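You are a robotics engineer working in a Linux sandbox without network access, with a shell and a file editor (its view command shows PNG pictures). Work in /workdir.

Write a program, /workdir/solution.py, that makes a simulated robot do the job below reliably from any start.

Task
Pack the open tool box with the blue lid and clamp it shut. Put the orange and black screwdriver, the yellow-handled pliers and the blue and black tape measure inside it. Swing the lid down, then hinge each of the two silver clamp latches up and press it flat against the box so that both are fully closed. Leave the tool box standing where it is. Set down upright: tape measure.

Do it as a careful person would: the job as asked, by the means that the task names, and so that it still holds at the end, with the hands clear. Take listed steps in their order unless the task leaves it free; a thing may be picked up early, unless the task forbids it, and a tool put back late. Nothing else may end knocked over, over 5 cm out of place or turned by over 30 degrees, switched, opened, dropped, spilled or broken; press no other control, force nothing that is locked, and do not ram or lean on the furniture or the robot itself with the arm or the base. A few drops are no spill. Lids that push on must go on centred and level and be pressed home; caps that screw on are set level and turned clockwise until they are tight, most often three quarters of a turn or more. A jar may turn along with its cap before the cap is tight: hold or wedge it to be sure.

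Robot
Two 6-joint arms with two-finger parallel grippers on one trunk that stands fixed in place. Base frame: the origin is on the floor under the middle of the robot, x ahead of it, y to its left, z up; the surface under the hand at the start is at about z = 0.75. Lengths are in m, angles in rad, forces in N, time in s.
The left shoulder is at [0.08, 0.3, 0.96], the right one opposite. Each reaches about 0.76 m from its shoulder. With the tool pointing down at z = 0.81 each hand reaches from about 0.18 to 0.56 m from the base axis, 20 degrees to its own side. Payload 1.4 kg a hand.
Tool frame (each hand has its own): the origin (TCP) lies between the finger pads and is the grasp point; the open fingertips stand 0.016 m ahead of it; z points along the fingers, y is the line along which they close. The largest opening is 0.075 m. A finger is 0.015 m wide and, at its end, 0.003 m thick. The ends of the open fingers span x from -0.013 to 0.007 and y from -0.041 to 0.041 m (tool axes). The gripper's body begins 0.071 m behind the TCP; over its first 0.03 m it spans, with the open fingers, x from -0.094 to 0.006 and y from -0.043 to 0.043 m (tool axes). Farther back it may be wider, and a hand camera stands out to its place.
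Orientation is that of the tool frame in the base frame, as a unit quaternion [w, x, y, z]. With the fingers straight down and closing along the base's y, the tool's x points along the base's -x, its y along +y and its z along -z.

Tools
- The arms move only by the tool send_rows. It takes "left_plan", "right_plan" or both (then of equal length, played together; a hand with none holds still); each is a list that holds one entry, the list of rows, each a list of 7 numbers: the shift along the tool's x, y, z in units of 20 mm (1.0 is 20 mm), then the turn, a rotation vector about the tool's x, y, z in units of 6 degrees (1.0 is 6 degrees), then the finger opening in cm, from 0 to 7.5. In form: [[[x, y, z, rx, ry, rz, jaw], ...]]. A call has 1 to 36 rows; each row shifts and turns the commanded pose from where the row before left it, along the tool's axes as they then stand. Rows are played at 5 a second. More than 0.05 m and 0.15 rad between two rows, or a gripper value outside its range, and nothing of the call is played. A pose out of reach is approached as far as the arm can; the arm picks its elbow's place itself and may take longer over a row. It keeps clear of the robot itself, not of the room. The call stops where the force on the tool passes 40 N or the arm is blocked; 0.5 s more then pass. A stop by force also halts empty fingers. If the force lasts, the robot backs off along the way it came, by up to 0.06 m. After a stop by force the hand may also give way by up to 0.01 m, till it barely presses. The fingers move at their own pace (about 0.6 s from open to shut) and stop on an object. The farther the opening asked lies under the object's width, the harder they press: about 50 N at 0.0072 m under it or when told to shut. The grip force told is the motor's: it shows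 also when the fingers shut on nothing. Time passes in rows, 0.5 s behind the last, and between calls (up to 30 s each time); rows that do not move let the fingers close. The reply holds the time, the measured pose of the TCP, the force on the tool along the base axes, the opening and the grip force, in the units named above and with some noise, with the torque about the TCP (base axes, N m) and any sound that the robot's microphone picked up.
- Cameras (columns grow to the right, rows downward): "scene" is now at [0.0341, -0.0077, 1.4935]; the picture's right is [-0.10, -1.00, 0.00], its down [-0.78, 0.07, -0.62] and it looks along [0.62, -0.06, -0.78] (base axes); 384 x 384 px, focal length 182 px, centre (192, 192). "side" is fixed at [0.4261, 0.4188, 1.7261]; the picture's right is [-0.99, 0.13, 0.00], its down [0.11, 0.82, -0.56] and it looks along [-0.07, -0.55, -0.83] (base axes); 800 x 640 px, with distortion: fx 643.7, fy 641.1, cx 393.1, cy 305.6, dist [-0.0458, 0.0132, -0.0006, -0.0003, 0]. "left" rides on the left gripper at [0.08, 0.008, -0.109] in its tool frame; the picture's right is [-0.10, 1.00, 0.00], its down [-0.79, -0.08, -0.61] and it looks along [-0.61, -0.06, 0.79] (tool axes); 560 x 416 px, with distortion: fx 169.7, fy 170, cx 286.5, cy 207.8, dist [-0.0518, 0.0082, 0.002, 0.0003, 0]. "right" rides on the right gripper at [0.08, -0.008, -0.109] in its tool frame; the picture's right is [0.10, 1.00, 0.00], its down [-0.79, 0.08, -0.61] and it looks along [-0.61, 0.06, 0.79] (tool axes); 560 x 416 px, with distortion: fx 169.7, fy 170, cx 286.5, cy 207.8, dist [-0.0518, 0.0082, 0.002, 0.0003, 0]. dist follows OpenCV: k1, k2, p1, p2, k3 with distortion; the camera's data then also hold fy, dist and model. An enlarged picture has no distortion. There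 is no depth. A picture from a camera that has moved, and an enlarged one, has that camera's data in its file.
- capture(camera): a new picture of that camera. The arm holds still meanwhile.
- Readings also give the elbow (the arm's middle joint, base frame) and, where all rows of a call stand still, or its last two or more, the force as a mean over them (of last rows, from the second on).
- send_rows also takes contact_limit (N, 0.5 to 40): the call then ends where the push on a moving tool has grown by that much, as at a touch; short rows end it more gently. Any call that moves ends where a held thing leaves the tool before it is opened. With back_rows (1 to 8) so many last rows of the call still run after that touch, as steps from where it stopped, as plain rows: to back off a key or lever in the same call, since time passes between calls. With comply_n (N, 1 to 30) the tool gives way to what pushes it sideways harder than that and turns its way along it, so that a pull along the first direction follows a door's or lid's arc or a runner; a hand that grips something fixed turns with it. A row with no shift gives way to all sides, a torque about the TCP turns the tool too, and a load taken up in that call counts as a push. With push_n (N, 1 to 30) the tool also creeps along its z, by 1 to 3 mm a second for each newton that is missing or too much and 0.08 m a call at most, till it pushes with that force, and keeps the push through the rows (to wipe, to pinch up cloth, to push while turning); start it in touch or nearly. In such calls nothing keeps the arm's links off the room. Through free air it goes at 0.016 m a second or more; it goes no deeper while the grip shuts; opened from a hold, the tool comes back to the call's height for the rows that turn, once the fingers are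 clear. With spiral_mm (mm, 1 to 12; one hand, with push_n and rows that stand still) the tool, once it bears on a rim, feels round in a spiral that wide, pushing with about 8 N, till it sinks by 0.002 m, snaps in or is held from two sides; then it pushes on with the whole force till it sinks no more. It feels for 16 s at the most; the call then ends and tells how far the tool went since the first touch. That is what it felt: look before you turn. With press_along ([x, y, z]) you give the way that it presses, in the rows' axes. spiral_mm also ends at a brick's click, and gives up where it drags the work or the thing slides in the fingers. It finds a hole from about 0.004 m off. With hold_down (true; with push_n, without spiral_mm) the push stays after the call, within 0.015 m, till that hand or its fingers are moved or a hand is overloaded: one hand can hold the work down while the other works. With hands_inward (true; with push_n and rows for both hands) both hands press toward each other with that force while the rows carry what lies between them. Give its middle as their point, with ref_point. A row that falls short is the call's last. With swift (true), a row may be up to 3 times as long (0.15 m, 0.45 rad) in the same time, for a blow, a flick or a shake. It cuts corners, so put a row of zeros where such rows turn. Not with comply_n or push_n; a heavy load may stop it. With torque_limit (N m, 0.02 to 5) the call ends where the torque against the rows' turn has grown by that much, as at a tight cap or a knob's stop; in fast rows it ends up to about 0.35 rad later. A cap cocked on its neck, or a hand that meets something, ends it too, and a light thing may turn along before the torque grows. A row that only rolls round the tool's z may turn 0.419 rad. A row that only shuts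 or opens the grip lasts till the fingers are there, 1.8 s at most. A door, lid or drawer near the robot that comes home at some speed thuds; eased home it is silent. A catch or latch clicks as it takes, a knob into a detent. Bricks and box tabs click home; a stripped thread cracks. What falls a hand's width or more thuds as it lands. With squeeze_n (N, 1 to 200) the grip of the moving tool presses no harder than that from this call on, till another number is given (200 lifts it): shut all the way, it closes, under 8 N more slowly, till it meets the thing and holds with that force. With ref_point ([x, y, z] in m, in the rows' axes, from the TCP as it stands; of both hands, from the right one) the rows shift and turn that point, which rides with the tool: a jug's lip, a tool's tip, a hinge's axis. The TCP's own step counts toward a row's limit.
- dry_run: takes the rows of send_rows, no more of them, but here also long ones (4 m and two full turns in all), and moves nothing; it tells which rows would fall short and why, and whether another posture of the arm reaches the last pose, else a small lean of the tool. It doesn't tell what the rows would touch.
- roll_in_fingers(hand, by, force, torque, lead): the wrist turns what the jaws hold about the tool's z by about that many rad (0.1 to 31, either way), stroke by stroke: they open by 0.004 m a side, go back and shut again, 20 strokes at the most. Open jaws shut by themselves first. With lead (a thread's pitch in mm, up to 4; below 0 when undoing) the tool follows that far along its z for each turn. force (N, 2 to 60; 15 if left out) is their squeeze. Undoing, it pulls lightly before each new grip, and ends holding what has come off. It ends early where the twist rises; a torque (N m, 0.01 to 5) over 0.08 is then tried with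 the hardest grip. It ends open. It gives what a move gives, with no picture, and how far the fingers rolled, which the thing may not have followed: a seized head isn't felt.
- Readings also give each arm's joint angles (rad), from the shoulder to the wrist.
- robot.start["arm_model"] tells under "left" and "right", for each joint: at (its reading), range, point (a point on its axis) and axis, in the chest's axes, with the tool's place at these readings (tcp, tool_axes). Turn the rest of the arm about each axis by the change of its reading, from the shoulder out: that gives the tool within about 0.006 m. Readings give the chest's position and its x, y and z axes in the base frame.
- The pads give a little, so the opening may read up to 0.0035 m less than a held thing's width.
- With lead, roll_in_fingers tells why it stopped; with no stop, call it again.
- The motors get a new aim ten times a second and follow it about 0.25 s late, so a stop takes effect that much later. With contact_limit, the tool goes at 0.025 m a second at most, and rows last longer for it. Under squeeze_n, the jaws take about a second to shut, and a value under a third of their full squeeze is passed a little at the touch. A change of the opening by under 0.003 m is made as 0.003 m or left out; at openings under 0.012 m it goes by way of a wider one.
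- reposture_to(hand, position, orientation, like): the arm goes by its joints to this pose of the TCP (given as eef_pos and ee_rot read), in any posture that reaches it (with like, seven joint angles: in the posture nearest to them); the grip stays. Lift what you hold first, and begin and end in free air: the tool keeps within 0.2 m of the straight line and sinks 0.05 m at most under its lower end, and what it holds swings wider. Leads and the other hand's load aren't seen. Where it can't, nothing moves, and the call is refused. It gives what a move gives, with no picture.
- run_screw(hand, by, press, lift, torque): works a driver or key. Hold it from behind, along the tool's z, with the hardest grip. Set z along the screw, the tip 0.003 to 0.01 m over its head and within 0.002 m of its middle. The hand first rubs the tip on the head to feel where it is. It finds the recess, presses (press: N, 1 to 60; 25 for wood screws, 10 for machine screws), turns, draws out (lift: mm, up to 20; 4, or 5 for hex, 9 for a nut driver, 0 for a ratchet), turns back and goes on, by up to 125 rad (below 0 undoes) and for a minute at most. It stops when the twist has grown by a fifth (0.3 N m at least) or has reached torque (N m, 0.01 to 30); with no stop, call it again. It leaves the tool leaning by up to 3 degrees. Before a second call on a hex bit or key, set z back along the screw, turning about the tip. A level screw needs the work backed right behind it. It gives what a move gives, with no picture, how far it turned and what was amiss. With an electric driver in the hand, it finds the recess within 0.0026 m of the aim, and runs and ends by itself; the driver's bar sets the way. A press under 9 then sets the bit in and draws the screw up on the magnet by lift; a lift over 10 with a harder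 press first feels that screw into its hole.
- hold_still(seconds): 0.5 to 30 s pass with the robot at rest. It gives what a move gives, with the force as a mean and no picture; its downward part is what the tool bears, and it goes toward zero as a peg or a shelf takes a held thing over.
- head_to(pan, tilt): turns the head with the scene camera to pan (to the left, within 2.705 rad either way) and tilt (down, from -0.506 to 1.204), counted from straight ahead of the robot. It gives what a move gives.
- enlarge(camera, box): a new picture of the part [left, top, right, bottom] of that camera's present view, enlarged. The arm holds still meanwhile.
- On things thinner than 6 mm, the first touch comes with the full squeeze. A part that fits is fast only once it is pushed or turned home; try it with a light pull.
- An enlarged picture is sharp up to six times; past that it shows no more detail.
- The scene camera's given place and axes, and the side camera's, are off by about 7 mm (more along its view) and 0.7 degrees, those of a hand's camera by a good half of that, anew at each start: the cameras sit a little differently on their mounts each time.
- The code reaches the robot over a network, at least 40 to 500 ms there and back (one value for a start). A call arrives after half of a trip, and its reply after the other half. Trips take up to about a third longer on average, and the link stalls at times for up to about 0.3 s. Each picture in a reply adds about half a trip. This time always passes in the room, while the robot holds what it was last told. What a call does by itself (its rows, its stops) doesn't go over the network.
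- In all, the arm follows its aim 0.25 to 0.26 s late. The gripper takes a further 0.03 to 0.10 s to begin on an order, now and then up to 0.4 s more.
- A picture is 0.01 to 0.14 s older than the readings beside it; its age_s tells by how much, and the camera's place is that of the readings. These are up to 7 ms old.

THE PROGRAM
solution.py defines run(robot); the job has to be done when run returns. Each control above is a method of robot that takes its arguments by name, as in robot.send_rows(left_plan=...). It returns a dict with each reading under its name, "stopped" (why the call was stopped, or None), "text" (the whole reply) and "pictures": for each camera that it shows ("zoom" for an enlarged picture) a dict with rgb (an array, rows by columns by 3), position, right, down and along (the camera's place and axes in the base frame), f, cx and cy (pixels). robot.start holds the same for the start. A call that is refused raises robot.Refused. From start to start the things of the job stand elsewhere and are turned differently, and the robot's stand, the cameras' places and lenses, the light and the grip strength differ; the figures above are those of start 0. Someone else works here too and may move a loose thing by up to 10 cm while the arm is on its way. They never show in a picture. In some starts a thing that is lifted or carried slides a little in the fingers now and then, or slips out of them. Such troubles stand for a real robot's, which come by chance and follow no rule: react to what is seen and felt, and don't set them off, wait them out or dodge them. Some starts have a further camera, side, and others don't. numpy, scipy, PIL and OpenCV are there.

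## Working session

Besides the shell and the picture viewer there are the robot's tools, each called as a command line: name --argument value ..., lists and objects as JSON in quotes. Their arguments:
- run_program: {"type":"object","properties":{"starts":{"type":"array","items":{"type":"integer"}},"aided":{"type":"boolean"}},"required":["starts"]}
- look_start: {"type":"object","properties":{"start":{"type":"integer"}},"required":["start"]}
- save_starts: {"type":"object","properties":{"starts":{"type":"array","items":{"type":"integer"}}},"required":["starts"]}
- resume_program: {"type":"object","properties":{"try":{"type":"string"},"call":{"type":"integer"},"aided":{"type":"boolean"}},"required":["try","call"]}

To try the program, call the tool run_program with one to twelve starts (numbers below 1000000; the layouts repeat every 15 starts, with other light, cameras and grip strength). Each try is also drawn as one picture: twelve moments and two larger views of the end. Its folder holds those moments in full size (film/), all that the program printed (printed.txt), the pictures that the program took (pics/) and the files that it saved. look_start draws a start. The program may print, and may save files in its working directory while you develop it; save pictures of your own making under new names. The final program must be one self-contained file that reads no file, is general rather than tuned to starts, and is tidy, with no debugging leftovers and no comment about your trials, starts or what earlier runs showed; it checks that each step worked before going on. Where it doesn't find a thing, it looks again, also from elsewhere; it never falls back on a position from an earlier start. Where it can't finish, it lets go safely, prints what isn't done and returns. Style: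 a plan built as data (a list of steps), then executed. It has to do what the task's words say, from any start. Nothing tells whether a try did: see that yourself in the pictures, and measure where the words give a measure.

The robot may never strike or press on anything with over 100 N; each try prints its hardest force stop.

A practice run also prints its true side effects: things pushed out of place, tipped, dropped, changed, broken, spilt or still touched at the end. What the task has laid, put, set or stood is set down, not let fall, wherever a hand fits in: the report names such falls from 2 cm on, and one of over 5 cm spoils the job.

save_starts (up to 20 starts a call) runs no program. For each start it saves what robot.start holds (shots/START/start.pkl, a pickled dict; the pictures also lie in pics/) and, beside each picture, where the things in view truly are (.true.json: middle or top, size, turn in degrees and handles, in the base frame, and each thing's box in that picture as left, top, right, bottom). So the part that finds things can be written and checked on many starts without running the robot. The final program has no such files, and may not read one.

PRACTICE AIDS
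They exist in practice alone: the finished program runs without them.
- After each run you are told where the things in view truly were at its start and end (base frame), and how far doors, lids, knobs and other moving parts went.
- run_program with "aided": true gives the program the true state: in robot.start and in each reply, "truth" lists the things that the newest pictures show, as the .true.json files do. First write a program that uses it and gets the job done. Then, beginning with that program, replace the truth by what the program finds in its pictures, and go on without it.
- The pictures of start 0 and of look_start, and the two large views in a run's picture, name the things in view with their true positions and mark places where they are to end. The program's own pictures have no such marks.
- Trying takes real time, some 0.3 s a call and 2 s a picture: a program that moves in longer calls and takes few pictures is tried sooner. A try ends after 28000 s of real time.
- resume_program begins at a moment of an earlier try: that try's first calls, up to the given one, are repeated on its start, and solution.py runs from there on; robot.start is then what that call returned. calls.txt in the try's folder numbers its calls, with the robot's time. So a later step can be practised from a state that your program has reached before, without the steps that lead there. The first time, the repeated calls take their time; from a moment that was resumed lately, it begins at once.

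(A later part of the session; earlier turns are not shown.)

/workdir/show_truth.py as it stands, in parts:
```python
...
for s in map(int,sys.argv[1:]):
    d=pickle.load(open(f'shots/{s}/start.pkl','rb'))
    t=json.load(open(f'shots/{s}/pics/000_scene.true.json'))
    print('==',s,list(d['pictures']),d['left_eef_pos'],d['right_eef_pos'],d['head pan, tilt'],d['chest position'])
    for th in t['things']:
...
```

```bash
cd /workdir; mkdir -p v; cat > mont.py <<'E'
import pickle,sys,cv2,numpy as np
cam=sys.argv[1];out=sys.argv[2];cols=int(sys.argv[3]);sc=float(sys.argv[4])
ims=[]
for s in map(int,sys.argv[5:]):
    d=pickle.load(open(f'shots/{s}/start.pkl','rb'))
    if cam not in d['pictures']: continue
    im=cv2.resize(d['pictures'][cam]['rgb'],None,fx=sc,fy=sc,interpolation=cv2.INTER_AREA if sc<1 else cv2.INTER_CUBIC)[:,:,::-1].copy()
    cv2.putText(im,str(s),(5,25),0,0.9,(0,255,255),2); ims.append(im)
h=max(i.shape[0] for i in ims);w=max(i.shape[1] for i in ims)
rows=-(-len(ims)//cols);M=np.zeros((rows*h,cols*w,3),np.uint8)
for k,i in enumerate(ims): M[k//cols*h:k//cols*h+i.shape[0],k%cols*w:k%cols*w+i.shape[1]]=i
cv2.imwrite(out,M)
E
python3 mont.py scene v/scene.png 5 1 0 1 2 3 4 5 6 7 8 9 10 11 12 13 14; python3 mont.py side v/side.png 3 0.75 0 1 2 3 4 5 6 7 8;  python3 mont.py side v/side2.png 3 0.75 9 10 11 12 13 14
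```

```text
(no output)
```

View /workdir/v/scene.png

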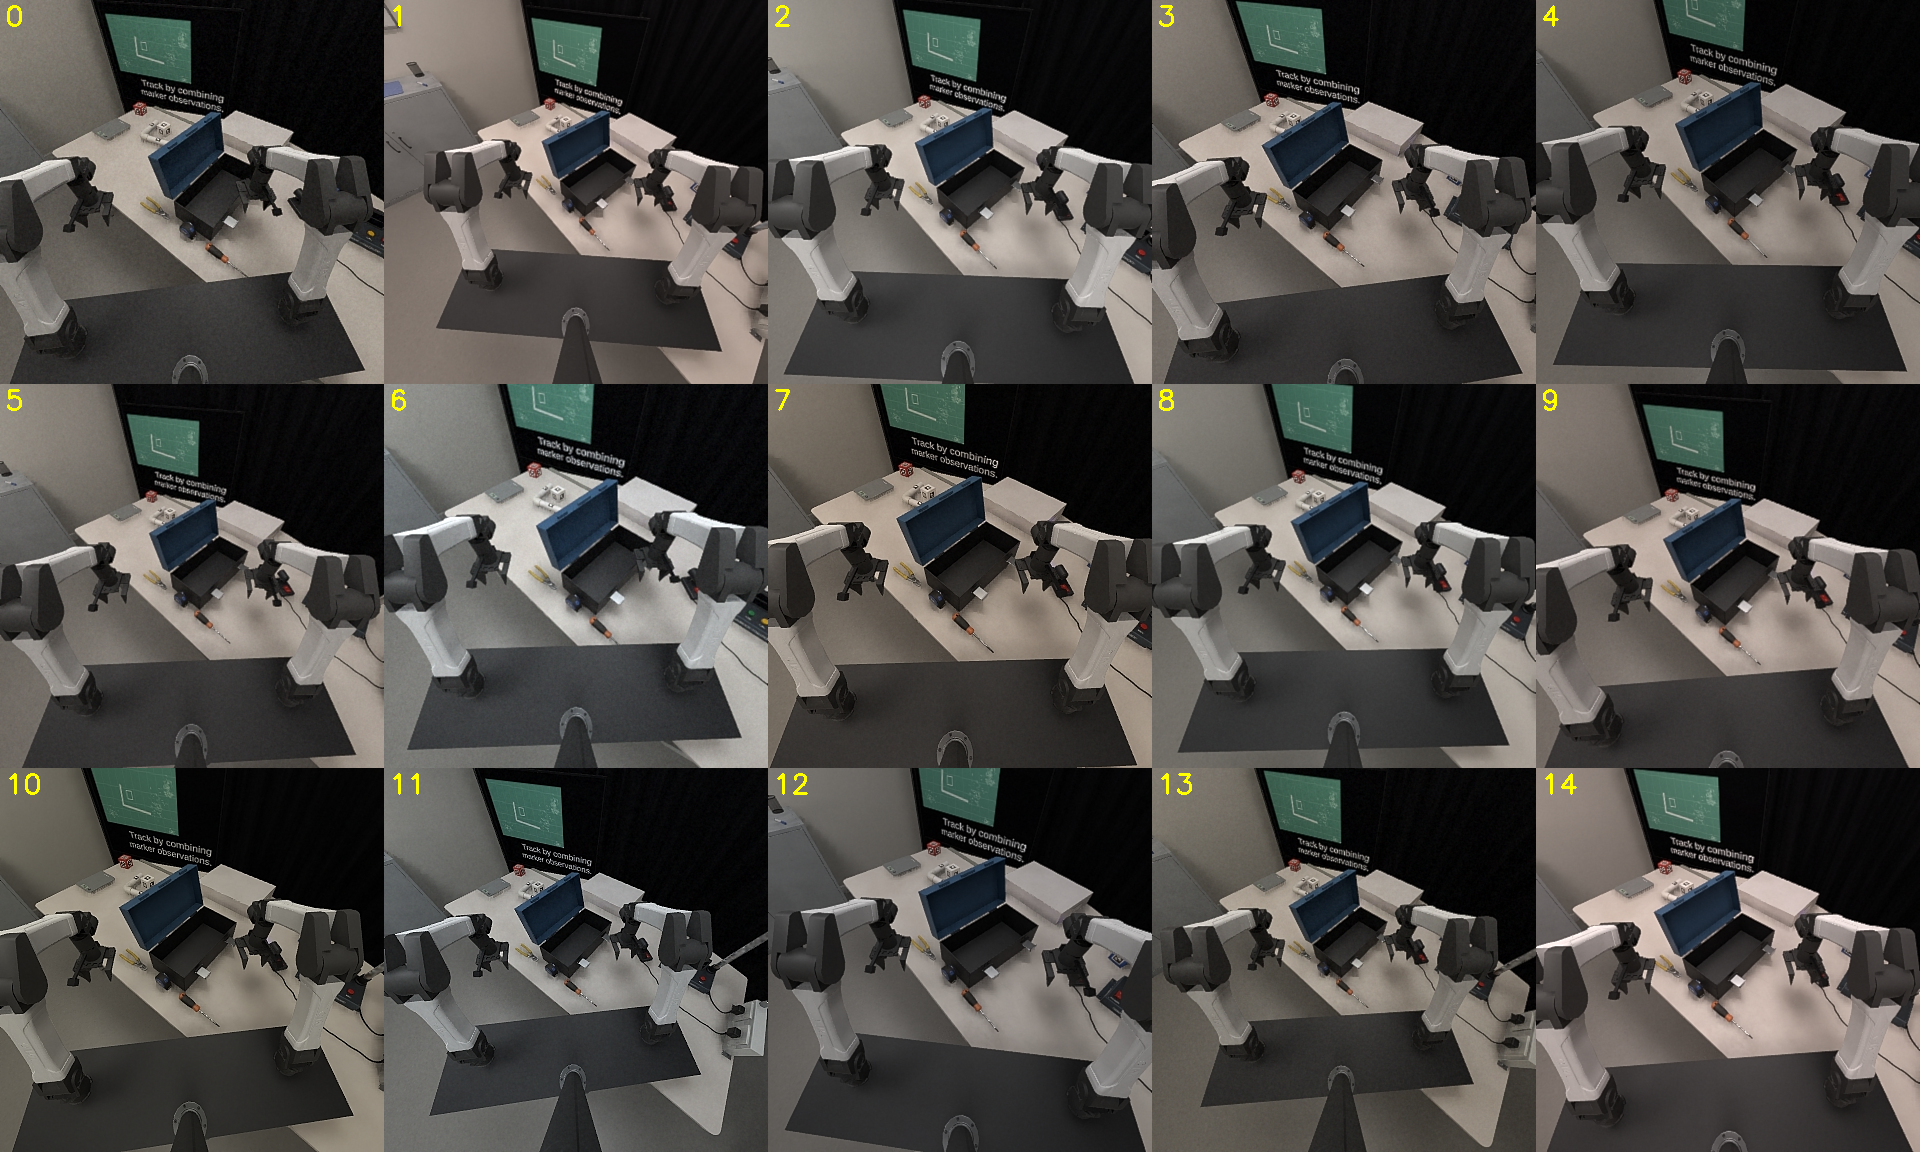

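View /workdir/v/side.png

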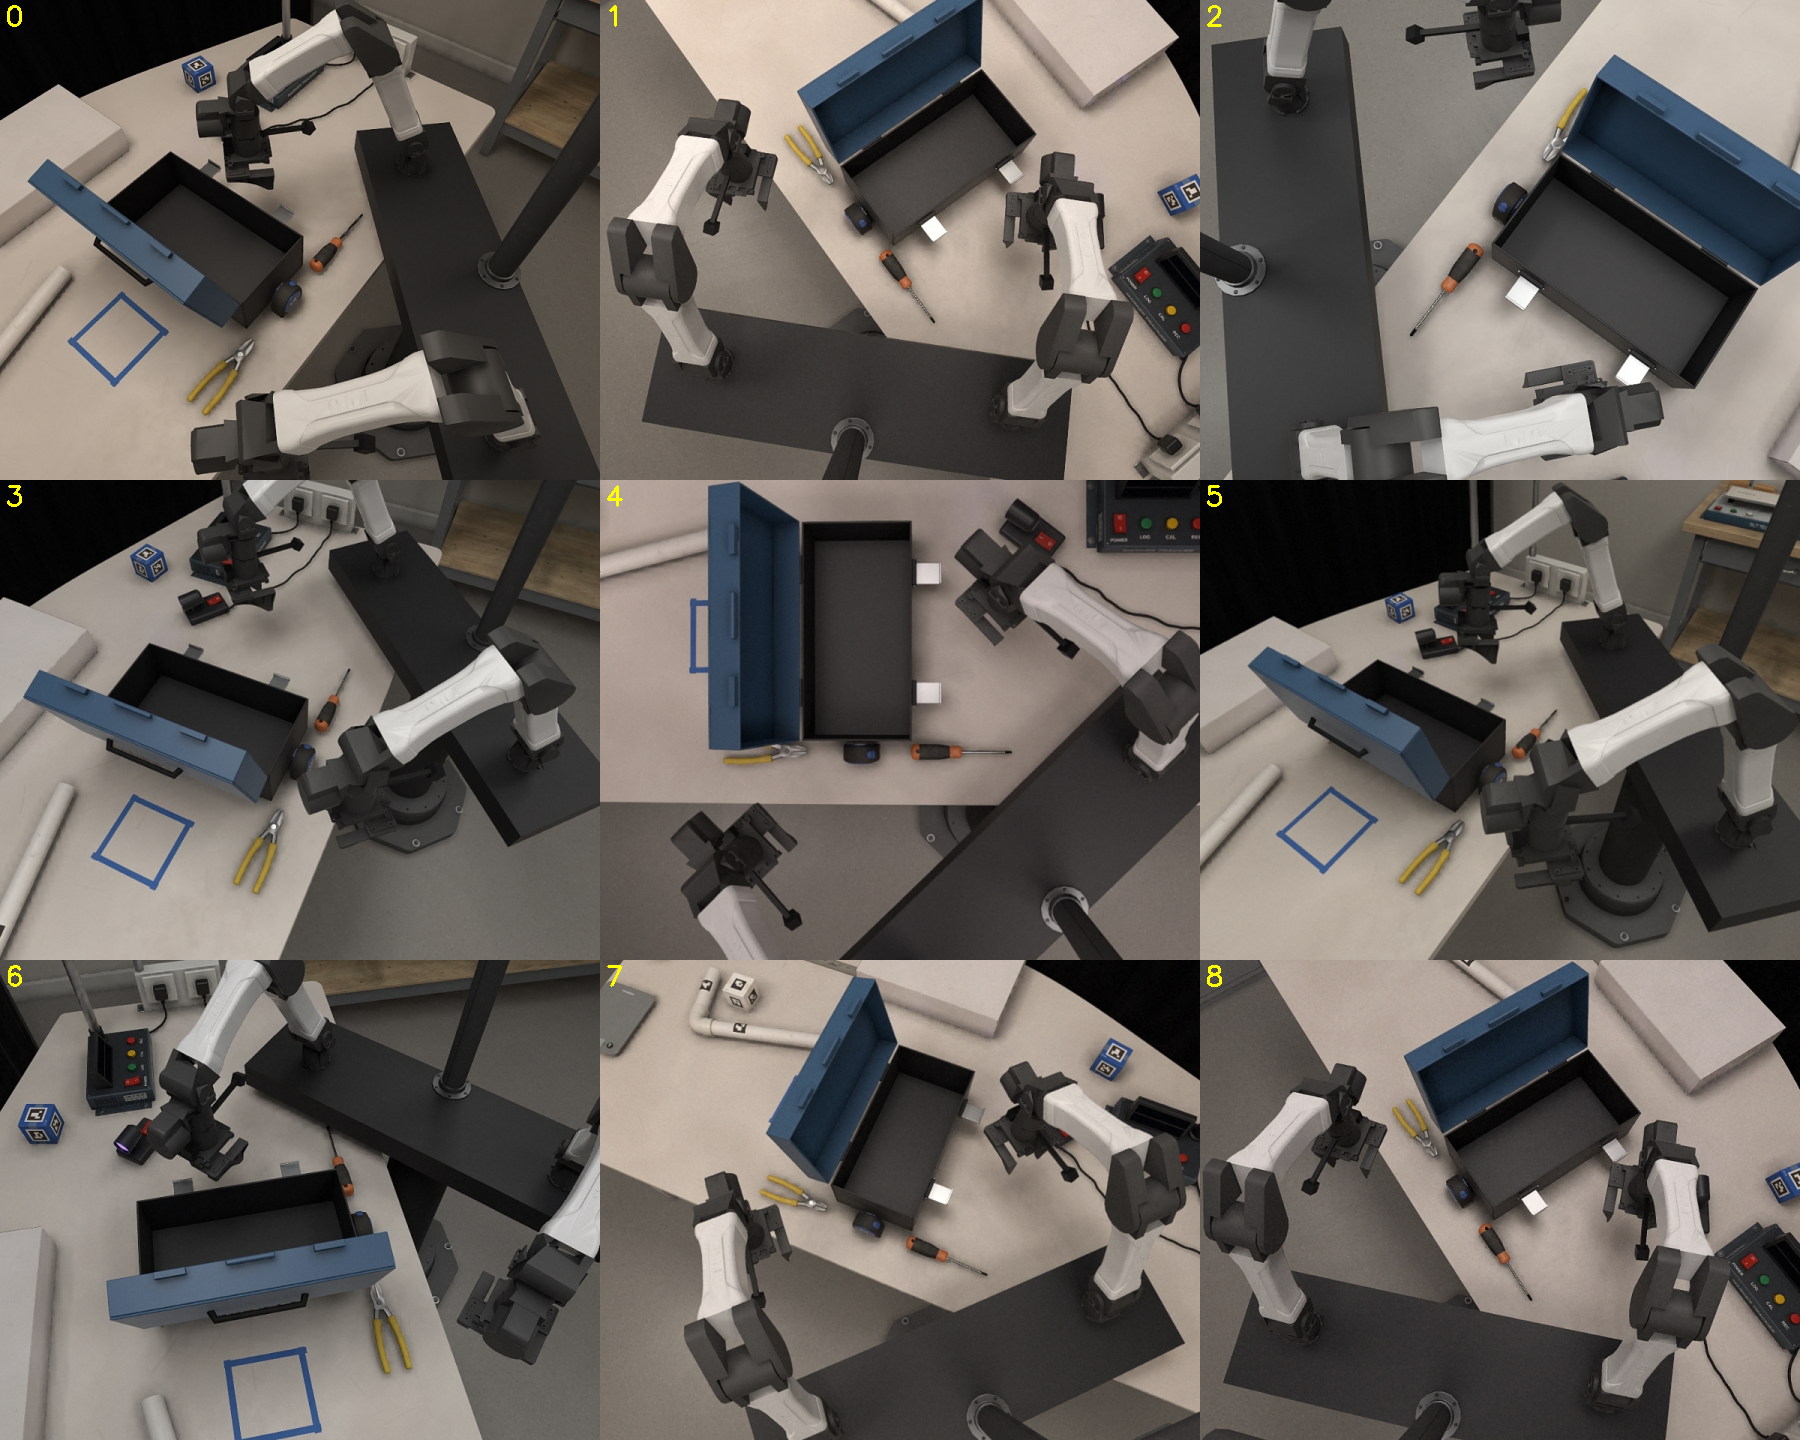

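save_starts --starts '[15,16,17,18,19,20,21,22,23,24,25,26,27,28,29,1001,20002,300003,400004,999999]'

```text
shots/15: start.pkl, pics/000_scene.true.json, pics/000_right.true.json, pics/000_left.true.json, pics/000_side.true.json
shots/16: start.pkl, pics/000_scene.true.json, pics/000_right.true.json, pics/000_left.true.json, pics/000_side.true.json
shots/17: start.pkl, pics/000_scene.true.json, pics/000_right.true.json, pics/000_left.true.json, pics/000_side.true.json
shots/18: start.pkl, pics/000_scene.true.json, pics/000_right.true.json, pics/000_left.true.json, pics/000_side.true.json
shots/19: start.pkl, pics/000_scene.true.json, pics/000_right.true.json, pics/000_left.true.json, pics/000_side.true.json
shots/20: start.pkl, pics/000_scene.true.json, pics/000_right.true.json, pics/000_left.true.json, pics/000_side.true.json
shots/21: start.pkl, pics/000_scene.true.json, pics/000_right.true.json, pics/000_left.true.json, pics/000_side.true.json
shots/22: start.pkl, pics/000_scene.true.json, pics/000_right.true.json, pics/000_left.true.json, pics/000_side.true.json
shots/23: start.pkl, pics/000_scene.true.json, pics/000_right.true.json, pics/000_left.true.json, pics/000_side.true.json
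shots/24: start.pkl, pics/000_scene.true.json, pics/000_right.true.json, pics/000_left.true.json, pics/000_side.true.json
shots/25: start.pkl, pics/000_scene.true.json, pics/000_right.true.json, pics/000_left.true.json, pics/000_side.true.json
shots/26: start.pkl, pics/000_scene.true.json, pics/000_right.true.json, pics/000_left.true.json, pics/000_side.true.json
shots/27: start.pkl, pics/000_scene.true.json, pics/000_right.true.json, pics/000_left.true.json, pics/000_side.true.json
shots/28: start.pkl, pics/000_scene.true.json, pics/000_right.true.json, pics/000_left.true.json, pics/000_side.true.json
shots/29: start.pkl, pics/000_scene.true.json, pics/000_right.true.json, pics/000_left.true.json, pics/000_side.true.json
shots/1001: start.pkl, pics/000_scene.true.json, pics/000_right.true.json, pics/000_left.true.json, pics/000_side.true.json
shots/20002: start.pkl, pics/000_scene.true.json, pics/000_right.true.json, pics/000_left.true.json, pics/000_side.true.json
shots/300003: start.pkl, pics/000_scene.true.json, pics/000_right.true.json, pics/000_left.true.json, pics/000_side.true.json
shots/400004: start.pkl, pics/000_scene.true.json, pics/000_right.true.json, pics/000_left.true.json, pics/000_side.true.json
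shots/999999: start.pkl, pics/000_scene.true.json, pics/000_right.true.json, pics/000_left.true.json, pics/000_side.true.json
```

```bash
cd /workdir; cat > brief.py <<'E'
import json,pickle,sys
for s in map(int,sys.argv[1:]):
    d=pickle.load(open(f'shots/{s}/start.pkl','rb'))
    t=json.load(open(f'shots/{s}/pics/000_scene.true.json'))
    g={th['name']+('F' if 'top' in th else ''):th for th in t['things']}
    p=d['pictures']
    print(s,s%15,'side' in p,g['tool boxF']['top'],g['tool boxF']['yaw'],[ (g[n]['centre'][:2],g[n]['yaw']) for n in('cross screwdriver','pliers','tape measure')],'f',p['scene']['f'],p['scene']['position'],p['left']['f'],p['left']['rgb'].shape)
E
python3 brief.py 0 1 2 3 4 5 6 7 8 9 10 11 12 13 14 15 16 17 18 19 20 21 22 23 24 25 26 27 28 29 1001 20002 300003 400004 999999
cat > solution.py <<'E'
import numpy as np
def proj(c,P):
    d=np.array(P)-c['position']; z=d@c['along']
    return c['cx']+c['f']*(d@c['right'])/z, c['cy']+c['f']*(d@c['down'])/z
def run(robot):
    s=robot.start
    print(s['truth'])
    c=s['pictures']['scene']
    T={t['name']:t for t in s['truth']['things']} if isinstance(s['truth'],dict) else {t['name']:t for t in s['truth']}
    for n,h in (('tool box',70),('left tool box latch',20),('tape measure',20),('pliers',32),('cross screwdriver',32)):
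        u,v=proj(c,T[n]['centre'])
        r=robot.enlarge(camera='scene',box=[int(u-h),int(v-h),int(u+h),int(v+h)])
        print(n,r['text'],{k:(v if k!='rgb' else v.shape) for k,v in r['pictures']['zoom'].items()})
    u,v=proj(c,np.array(s['right_eef_pos'])+[0,0,.08])
    r=robot.enlarge(camera='scene',box=[int(u-32),int(v-32),int(u+32),int(v+32)])
    c=s['pictures']['side']
    for P,h in ((T['left tool box latch']['centre'],50),(np.array(s['right_eef_pos'])+[0,0,.08],110),(np.array(s['left_eef_pos'])+[0,0,.08],110)):
        u,v=proj(c,P)
        try: r=robot.enlarge(camera='side',box=[max(0,int(u-h)),max(0,int(v-h)),min(800,int(u+h)),min(640,int(v+h))])
        except robot.Refused as e: print(e)
    r=robot.enlarge(camera='right',box=[180,120,400,340])
    print(r['text'],{k:(v if k!='rgb' else v.shape) for k,v in r['pictures']['zoom'].items()})
    r=robot.send_rows(right_plan=[[[0,0,-1,0,0,0,7.5]]*4])
    print(r['text'],list(r),list(r['pictures']))
    r=robot.dry_run(right_plan=[[[-20,0,0,0,0,0,7.5]]])
    print(r['text'],list(r))
    r=robot.hold_still(seconds=1)
    print(r['text'],list(r))
    r=robot.head_to(pan=0,tilt=1.0)
    print(r['text'],list(r),list(r['pictures']))
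    r=robot.capture(camera='right')
    print(r['text'],list(r),list(r['pictures']))
E
```

```text
0 0 True [0.552, -0.198, 0.754] -45.0 [([0.247, -0.177], -135.0), ([0.524, 0.111], -135.0), ([0.389, -0.035], -135.0)] f 181.9 [ 0.0341 -0.0077  1.4935] 169.7 (416, 560, 3)
1 1 True [0.587, -0.092, 0.754] -45.0 [([0.283, -0.071], -135.0), ([0.56, 0.217], -135.0), ([0.424, 0.071], -135.0)] f 149.9 [0.0298 0.0042 1.488 ] 169.7 (416, 560, 3)
2 2 True [0.587, -0.092, 0.754] -45.0 [([0.283, -0.071], -135.0), ([0.56, 0.217], -135.0), ([0.424, 0.071], -135.0)] f 173.8 [0.0333 0.0027 1.492 ] 169.7 (416, 560, 3)
3 3 True [0.622, -0.057, 0.754] -45.0 [([0.318, -0.035], -135.0), ([0.595, 0.252], -135.0), ([0.459, 0.107], -135.0)] f 191.8 [ 0.0338 -0.0089  1.4931] 169.7 (416, 560, 3)
4 4 True [0.587, -0.092, 0.754] -45.0 [([0.283, -0.071], -135.0), ([0.56, 0.217], -135.0), ([0.424, 0.071], -135.0)] f 189.3 [2.910e-02 7.000e-04 1.487e+00] 169.7 (416, 560, 3)
5 5 True [0.622, -0.127, 0.754] -45.0 [([0.318, -0.106], -135.0), ([0.595, 0.182], -135.0), ([0.459, 0.036], -135.0)] f 166.3 [ 0.0355 -0.0026  1.4949] 169.7 (416, 560, 3)
6 6 True [0.516, -0.163, 0.754] -45.0 [([0.212, -0.141], -135.0), ([0.489, 0.146], -135.0), ([0.353, 0.001], -135.0)] f 181.1 [ 2.8900e-02 -1.2000e-03  1.4867e+00] 169.7 (416, 560, 3)
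7 7 True [0.587, -0.092, 0.754] -45.0 [([0.283, -0.071], -135.0), ([0.56, 0.217], -135.0), ([0.424, 0.071], -135.0)] f 195.0 [ 0.031  -0.0025  1.4893] 169.7 (416, 560, 3)
8 8 True [0.587, -0.092, 0.754] -45.0 [([0.283, -0.071], -135.0), ([0.56, 0.217], -135.0), ([0.424, 0.071], -135.0)] f 174.6 [ 0.0297 -0.0017  1.4877] 169.7 (416, 560, 3)
9 9 True [0.587, -0.092, 0.754] -45.0 [([0.283, -0.071], -135.0), ([0.56, 0.217], -135.0), ([0.424, 0.071], -135.0)] f 181.8 [ 0.0349 -0.0053  1.4943] 169.7 (416, 560, 3)
10 10 True [0.587, -0.092, 0.754] -45.0 [([0.283, -0.071], -135.0), ([0.56, 0.217], -135.0), ([0.424, 0.071], -135.0)] f 180.5 [ 0.0307 -0.0086  1.4894] 169.7 (416, 560, 3)
11 11 True [0.587, -0.092, 0.754] -45.0 [([0.283, -0.071], -135.0), ([0.56, 0.217], -135.0), ([0.424, 0.071], -135.0)] f 147.6 [ 0.027  -0.0082  1.4852] 169.7 (416, 560, 3)
12 12 True [0.622, -0.057, 0.754] -45.0 [([0.318, -0.035], -135.0), ([0.595, 0.252], -135.0), ([0.459, 0.107], -135.0)] f 195.6 [0.0308 0.0081 1.4894] 169.7 (416, 560, 3)
13 13 True [0.587, -0.092, 0.754] -45.0 [([0.283, -0.071], -135.0), ([0.56, 0.217], -135.0), ([0.424, 0.071], -135.0)] f 151.2 [ 0.0277 -0.0048  1.4857] 169.7 (416, 560, 3)
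14 14 True [0.622, -0.057, 0.754] -45.0 [([0.318, -0.035], -135.0), ([0.595, 0.252], -135.0), ([0.459, 0.107], -135.0)] f 196.9 [ 0.0353 -0.0053  1.4948] 169.7 (416, 560, 3)
15 0 True [0.552, -0.198, 0.754] -45.0 [([0.247, -0.177], -135.0), ([0.524, 0.111], -135.0), ([0.389, -0.035], -135.0)] f 183.8 [ 0.0278 -0.0123  1.4867] 169.7 (416, 560, 3)
16 1 True [0.587, -0.092, 0.754] -45.0 [([0.283, -0.071], -135.0), ([0.56, 0.217], -135.0), ([0.424, 0.071], -135.0)] f 188.0 [3.1500e-02 8.0000e-04 1.4898e+00] 169.7 (416, 560, 3)
17 2 True [0.587, -0.092, 0.754] -45.0 [([0.283, -0.071], -135.0), ([0.56, 0.217], -135.0), ([0.424, 0.071], -135.0)] f 151.8 [ 0.0291 -0.0106  1.4877] 169.7 (416, 560, 3)
18 3 True [0.622, -0.057, 0.754] -45.0 [([0.318, -0.035], -135.0), ([0.595, 0.252], -135.0), ([0.459, 0.107], -135.0)] f 154.5 [ 0.0276 -0.0049  1.4855] 169.7 (416, 560, 3)
19 4 True [0.587, -0.092, 0.754] -45.0 [([0.283, -0.071], -135.0), ([0.56, 0.217], -135.0), ([0.424, 0.071], -135.0)] f 180.7 [ 0.035  -0.0081  1.4946] 169.7 (416, 560, 3)
20 5 True [0.622, -0.127, 0.754] -45.0 [([0.318, -0.106], -135.0), ([0.595, 0.182], -135.0), ([0.459, 0.036], -135.0)] f 152.6 [3.4700e-02 5.0000e-04 1.4937e+00] 169.7 (416, 560, 3)
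21 6 True [0.516, -0.163, 0.754] -45.0 [([0.212, -0.141], -135.0), ([0.489, 0.146], -135.0), ([0.353, 0.001], -135.0)] f 162.9 [ 0.0215 -0.0153  1.481 ] 169.7 (416, 560, 3)
22 7 True [0.587, -0.092, 0.754] -45.0 [([0.283, -0.071], -135.0), ([0.56, 0.217], -135.0), ([0.424, 0.071], -135.0)] f 191.1 [3.2400e-02 7.0000e-04 1.4909e+00] 169.7 (416, 560, 3)
23 8 True [0.587, -0.092, 0.754] -45.0 [([0.283, -0.071], -135.0), ([0.56, 0.217], -135.0), ([0.424, 0.071], -135.0)] f 171.1 [ 0.0307 -0.0032  1.4889] 169.7 (416, 560, 3)
24 9 True [0.587, -0.092, 0.754] -45.0 [([0.283, -0.071], -135.0), ([0.56, 0.217], -135.0), ([0.424, 0.071], -135.0)] f 162.0 [2.7500e-02 8.0000e-04 1.4854e+00] 169.7 (416, 560, 3)
25 10 True [0.587, -0.092, 0.754] -45.0 [([0.283, -0.071], -135.0), ([0.56, 0.217], -135.0), ([0.424, 0.071], -135.0)] f 151.0 [ 0.0325 -0.0118  1.4921] 169.7 (416, 560, 3)
26 11 True [0.587, -0.092, 0.754] -45.0 [([0.283, -0.071], -135.0), ([0.56, 0.217], -135.0), ([0.424, 0.071], -135.0)] f 150.3 [ 0.0331 -0.0118  1.4928] 169.7 (416, 560, 3)
27 12 True [0.622, -0.057, 0.754] -45.0 [([0.318, -0.035], -135.0), ([0.595, 0.252], -135.0), ([0.459, 0.107], -135.0)] f 150.9 [ 0.0307 -0.0015  1.4889] 169.7 (416, 560, 3)
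28 13 True [0.587, -0.092, 0.754] -45.0 [([0.283, -0.071], -135.0), ([0.56, 0.217], -135.0), ([0.424, 0.071], -135.0)] f 158.0 [ 0.0361 -0.0081  1.4963] 169.7 (416, 560, 3)
29 14 True [0.622, -0.057, 0.754] -45.0 [([0.318, -0.035], -135.0), ([0.595, 0.252], -135.0), ([0.459, 0.107], -135.0)] f 175.7 [ 0.031  -0.0016  1.4892] 169.7 (416, 560, 3)
1001 11 True [0.587, -0.092, 0.754] -45.0 [([0.283, -0.071], -135.0), ([0.56, 0.217], -135.0), ([0.424, 0.071], -135.0)] f 163.6 [ 0.0348 -0.0082  1.4944] 169.7 (416, 560, 3)
20002 7 True [0.587, -0.092, 0.754] -45.0 [([0.283, -0.071], -135.0), ([0.56, 0.217], -135.0), ([0.424, 0.071], -135.0)] f 191.3 [ 0.03   -0.0051  1.4883] 169.7 (416, 560, 3)
300003 3 True [0.622, -0.057, 0.754] -45.0 [([0.318, -0.035], -135.0), ([0.595, 0.252], -135.0), ([0.459, 0.107], -135.0)] f 173.5 [0.0295 0.0117 1.4884] 169.7 (416, 560, 3)
400004 14 True [0.622, -0.057, 0.754] -45.0 [([0.318, -0.035], -135.0), ([0.595, 0.252], -135.0), ([0.459, 0.107], -135.0)] f 166.1 [ 0.0284 -0.0058  1.4865] 169.7 (416, 560, 3)
999999 9 True [0.587, -0.092, 0.754] -45.0 [([0.283, -0.071], -135.0), ([0.56, 0.217], -135.0), ([0.424, 0.071], -135.0)] f 175.7 [ 0.0287 -0.0024  1.4866] 169.7 (416, 560, 3)
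```

run_program --starts '[5]' --aided true

```text
start 5: the program ran to its end; ended at 10 s after 15 calls; force stops 0; side effects: none; picture: runs/003_start5/film.png
truly, at the start (base frame, m): cross screwdriver middle [0.318, -0.106, 0.765], turned -135.0 degrees; tool box top [0.622, -0.127, 0.754], turned -45.0 degrees; pliers middle [0.595, 0.182, 0.758], turned -135.0 degrees; tape measure middle [0.459, 0.036, 0.783], turned -135.0 degrees; tool box lid middle [0.742, -0.008, 0.965], turned to 105.0 degrees (shut 0.0, open 105.0); left tool box latch middle [0.448, -0.144, 0.832], turned to 90.0 degrees (shut 0.0, open 90.0); right tool box latch middle [0.606, -0.302, 0.832], turned to 90.0 degrees (shut 0.0, open 90.0); test lamp switch middle [0.499, -0.515, 0.779], turned to 7.0 degrees (shut -7.0, open 7.0); violet test lamp middle [0.531, -0.511, 0.792], turned 97.0 degrees; tool box middle [0.619, -0.13, 0.811], turned -45.0 degrees; violet test lamp cord middle [0.251, -0.58, 0.756]; tracker power switch middle [0.421, -0.633, 0.8], turned to -7.0 degrees (shut -7.0, open 7.0); log key middle [0.385, -0.668, 0.798], slid to -0.0 (shut 0.0, open 0.005)
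truly, at the end (base frame, m): cross screwdriver middle [0.318, -0.106, 0.765], turned -135.0 degrees; tool box top [0.622, -0.127, 0.754], turned -45.0 degrees; pliers middle [0.595, 0.182, 0.758], turned -135.0 degrees; tape measure middle [0.459, 0.036, 0.783], turned -135.0 degrees; tool box lid middle [0.742, -0.008, 0.965], turned to 105.0 degrees (shut 0.0, open 105.0); left tool box latch middle [0.448, -0.144, 0.832], turned to 90.0 degrees (shut 0.0, open 90.0); right tool box latch middle [0.606, -0.302, 0.832], turned to 90.0 degrees (shut 0.0, open 90.0); test lamp switch middle [0.499, -0.515, 0.779], turned to 7.0 degrees (shut -7.0, open 7.0); violet test lamp middle [0.531, -0.511, 0.792], turned 97.0 degrees; tool box middle [0.619, -0.13, 0.811], turned -45.0 degrees; tracker power switch middle [0.421, -0.633, 0.8], turned to -7.0 degrees (shut -7.0, open 7.0); violet test lamp cord middle [0.251, -0.58, 0.756]; log key middle [0.385, -0.668, 0.798], slid to -0.0 (shut 0.0, open 0.005); calibration key middle [0.35, -0.704, 0.798], slid to -0.0 (shut 0.0, open 0.005)
truly, parts that move: tool box lid turns from 0 (shut) to 105 (open) degrees: 105 at the start, 105 to 105 on the way, 105 at the end; left tool box latch turns from 0 (shut) to 90 (open) degrees: 90 at the start, 90 to 90 on the way, 90 at the end; right tool box latch turns from 0 (shut) to 90 (open) degrees: 90 at the start, 90 to 90 on the way, 90 at the end; test lamp switch turns from -7 (shut) to 7 (open) degrees: 7 at the start, 7 to 7 on the way, 7 at the end; tracker power switch turns from -7 (shut) to 7 (open) degrees: -7 at the start, -7 to -7 on the way, -7 at the end; log key slides from 0 (shut) to 5 (open) mm: -0 at the start, -0 to -0 on the way, -0 at the end; calibration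 key slides from 0 (shut) to 5 (open) mm: -0 at the start, -0 to -0 on the way, -0 at the end
ere) ['stopped', 'text', 'right hand would fall short', 'truth', 'pictures']
clock: 7.9
left_eef_pos: [0.3936, 0.299, 0.8914]
left_ee_rot: [-0.008, 0.006, 1.0, 0.003]
left_ft_force: [0.3, -0.4, 0.1]
left_mean force: [0.03, -0.02, -0.05]
left_moment: [-0.01, 0.02, 0.01]
left_opening: 0.0751
left_grasp_force: 0.0
left_joint angles: [0.007, 0.463, 0.0, 1.611, 1.084, 1.576, -0.005]
left_elbow: [0.1981, 0.299, 1.1958]
right_eef_pos: [0.3934, -0.3017, 0.9584]
right_ee_rot: [-0.013, 0.0, 1.0, 0.003]
right_ft_force: [0.8, 0.2, -2.6]
right_mean force: [-0.29, 0.05, -1.99]
right_moment: [-0.04, -0.02, -0.03]
right_opening: 0.0751
right_grasp_force: 0.1
right_joint angles: [-0.007, 0.436, 0.0, 1.382, 1.349, 1.564, -0.009]
right_elbow: [0.1911, -0.3012, 1.1989]
chest position: [-0.0001, -0.0002, 0.9599]
chest axes: [[1.0, 0.0, 0.0], [0.0, 1.0, 0.0], [0.0, 0.0, 1.0]]
head pan, tilt: [-0.031, 0.885] ['stopped', 'text', 'clock', 'left_eef_pos', 'left_ee_rot', 'left_ft_force', 'left_mean force', 'left_moment', 'left_opening', 'left_grasp_force', 'left_joint angles', 'left_elbow', 'right_eef_pos', 'right_ee_rot', 'right_ft_force', 'right_mean force', 'right_moment', 'right_opening', 'right_grasp_force', 'right_joint angles', 'right_elbow', 'chest position', 'chest axes', 'head pan, tilt', 'truth', 'pictures']
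clock: 9.2
left_eef_pos: [0.3936, 0.299, 0.8914]
left_ee_rot: [-0.008, 0.006, 1.0, 0.003]
left_ft_force: [-1.1, 0.5, 0.1]
left_moment: [-0.02, -0.02, 0.03]
left_opening: 0.0751
left_grasp_force: 0.0
left_joint angles: [0.007, 0.463, 0.0, 1.611, 1.084, 1.576, -0.005]
left_elbow: [0.1981, 0.299, 1.1958]
right_eef_pos: [0.3935, -0.3017, 0.9585]
right_ee_rot: [-0.013, 0.0, 1.0, 0.003]
right_ft_force: [0.1, 0.8, -1.0]
right_moment: [0.01, 0.0, -0.02]
right_opening: 0.0751
right_grasp_force: 0.1
right_joint angles: [-0.007, 0.436, 0.0, 1.382, 1.349, 1.564, -0.009]
right_elbow: [0.1911, -0.3012, 1.1989]
chest position: [-0.0001, -0.0002, 0.9599]
chest axes: [[1.0, 0.0, 0.0], [0.0, 1.0, 0.0], [0.0, 0.0, 1.0]]
head pan, tilt: [-0.002, 1.0] ['stopped', 'text', 'clock', 'left_eef_pos', 'left_ee_rot', 'left_ft_force', 'left_moment', 'left_opening', 'left_grasp_force', 'left_joint angles', 'left_elbow', 'right_eef_pos', 'right_ee_rot', 'right_ft_force', 'right_moment', 'right_opening', 'right_grasp_force', 'right_joint angles', 'right_elbow', 'chest position', 'chest axes', 'head pan, tilt', 'truth', 'pictures'] []
taken ['stopped', 'text', 'taken', 'truth', 'pictures'] ['right']
```

```bash
cd /workdir; ls runs/003_start5 runs/003_start5/pics; cat runs/003_start5/calls.txt; grep -v "^left_\|^right_\|^chest\|^head" runs/003_start5/printed.txt | cut -c1-900 | tail -n +2 | head -40
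```

```text
runs/003_start5:
calls.txt
film
film.png
pics
printed.txt
solution.py

runs/003_start5/pics:
000_left.json
000_left.png
000_right.json
000_right.png
000_scene.json
000_scene.png
000_side.json
000_side.png
001_zoom.json
001_zoom.png
002_zoom.json
002_zoom.png
003_zoom.json
003_zoom.png
004_zoom.json
004_zoom.png
005_zoom.json
005_zoom.png
006_zoom.json
006_zoom.png
007_zoom.json
007_zoom.png
008_zoom.json
008_zoom.png
009_zoom.json
009_zoom.png
010_zoom.json
010_zoom.png
016_right.json
016_right.png
1 0.2 s enlarge
2 0.6 s enlarge
3 1.0 s enlarge
4 1.5 s enlarge
5 1.9 s enlarge
6 2.4 s enlarge
7 2.8 s enlarge
8 3.2 s enlarge
9 3.6 s enlarge
10 4.1 s enlarge
11 5.8 s send_rows
12 6.1 s dry_run
13 7.9 s hold_still
14 9.2 s head_to
15 9.6 s capture
tool box 2.74 times; it has an f, cx and cy of its own {'position': array([ 0.0355, -0.0026,  1.4949]), 'right': array([-0.0323, -0.9995,  0.    ]), 'down': array([-0.7731,  0.025 , -0.6338]), 'along': array([ 0.6335, -0.0205, -0.7735]), 'f': 456.1, 'cx': 137.1, 'cy': 203.0, 'age_s': 0.023, 'rgb': (384, 384, 3)}
left tool box latch 9.60 times; it has an f, cx and cy of its own {'position': array([ 0.0355, -0.0026,  1.4949]), 'right': array([-0.0323, -0.9995,  0.    ]), 'down': array([-0.7731,  0.025 , -0.6338]), 'along': array([ 0.6335, -0.0205, -0.7735]), 'f': 1596.2, 'cx': -67.2, 'cy': 0.0, 'age_s': 0.032, 'rgb': (384, 384, 3)}
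tape measure 9.60 times; it has an f, cx and cy of its own {'position': array([ 0.0355, -0.0026,  1.4949]), 'right': array([-0.0323, -0.9995,  0.    ]), 'down': array([-0.7731,  0.025 , -0.6338]), 'along': array([ 0.6335, -0.0205, -0.7735]), 'f': 1596.2, 'cx': 297.6, 'cy': -48.0, 'age_s': 0.038, 'rgb': (384, 384, 3)}
pliers 6.00 times; it has an f, cx and cy of its own {'position': array([ 0.0355, -0.0026,  1.4949]), 'right': array([-0.0323, -0.9995,  0.    ]), 'down': array([-0.7731,  0.025 , -0.6338]), 'along': array([ 0.6335, -0.0205, -0.7735]), 'f': 997.6, 'cx': 414.0, 'cy': 150.0, 'age_s': 0.02, 'rgb': (384, 384, 3)}
cross screwdriver 6.00 times; it has an f, cx and cy of its own {'position': array([ 0.0355, -0.0026,  1.4949]), 'right': array([-0.0323, -0.9995,  0.    ]), 'down': array([-0.7731,  0.025 , -0.6338]), 'along': array([ 0.6335, -0.0205, -0.7735]), 'f': 997.6, 'cx': 66.0, 'cy': -126.0, 'age_s': 0.029, 'rgb': (384, 384, 3)}
1.80 times; it has an f, cx and cy of its own {'position': array([ 0.3163, -0.3093,  0.9941]), 'right': array([-0.0983,  0.9951,  0.0086]), 'down': array([0.7934, 0.0732, 0.6044]), 'along': array([ 0.6007,  0.0663, -0.7966]), 'f': 306.3, 'cx': 273.3, 'cy': 164.7, 'age_s': 0.039, 'rgb': (414, 560, 3)}
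clock: 5.8
right joints allow a turn about the tool's z of: [2.094, -2.094]
right hand would fall short: row 1 (row 1: joint 4 at its end (1 is at the shoulder); short by 0.334 m and 0.0 rad; no clear posture reaches the last pose from here) ['stopped', 'text', 'right hand would fall short', 'truth', 'pictures']
clock: 7.9
clock: 9.2
taken ['stopped', 'text', 'taken', 'truth', 'pictures'] ['right']
```

```bash
cd /workdir; cat > tile.py <<'E'
import sys,cv2,numpy as np,os
out=sys.argv[1];cols=int(sys.argv[2]);H=int(sys.argv[3]);g=float(os.environ.get('G',1))
ims=[]
for f in sys.argv[4:]:
    im=cv2.imread(f);sc=H/im.shape[0]
    im=cv2.resize(im,None,fx=sc,fy=sc,interpolation=cv2.INTER_AREA if sc<1 else cv2.INTER_CUBIC)
    im=(255*(im/255.)**g).astype(np.uint8)
    cv2.putText(im,os.path.basename(f)[:-4],(5,16),0,0.5,(0,255,255),1); ims.append(im)
h=max(i.shape[0] for i in ims);w=max(i.shape[1] for i in ims)
rows=-(-len(ims)//cols);M=np.zeros((rows*h,cols*w,3),np.uint8)
for k,i in enumerate(ims): M[k//cols*h:k//cols*h+i.shape[0],k%cols*w:k%cols*w+i.shape[1]]=i
cv2.imwrite(out,M)
E
P=runs/003_start5/pics; G=0.6 python3 tile.py v/a.png 3 520 $P/00[1-6]_zoom.png;  G=0.6 python3 tile.py v/b.png 2 600 $P/00[7-9]_zoom.png $P/010_zoom.png
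```

```text
(no output)
```

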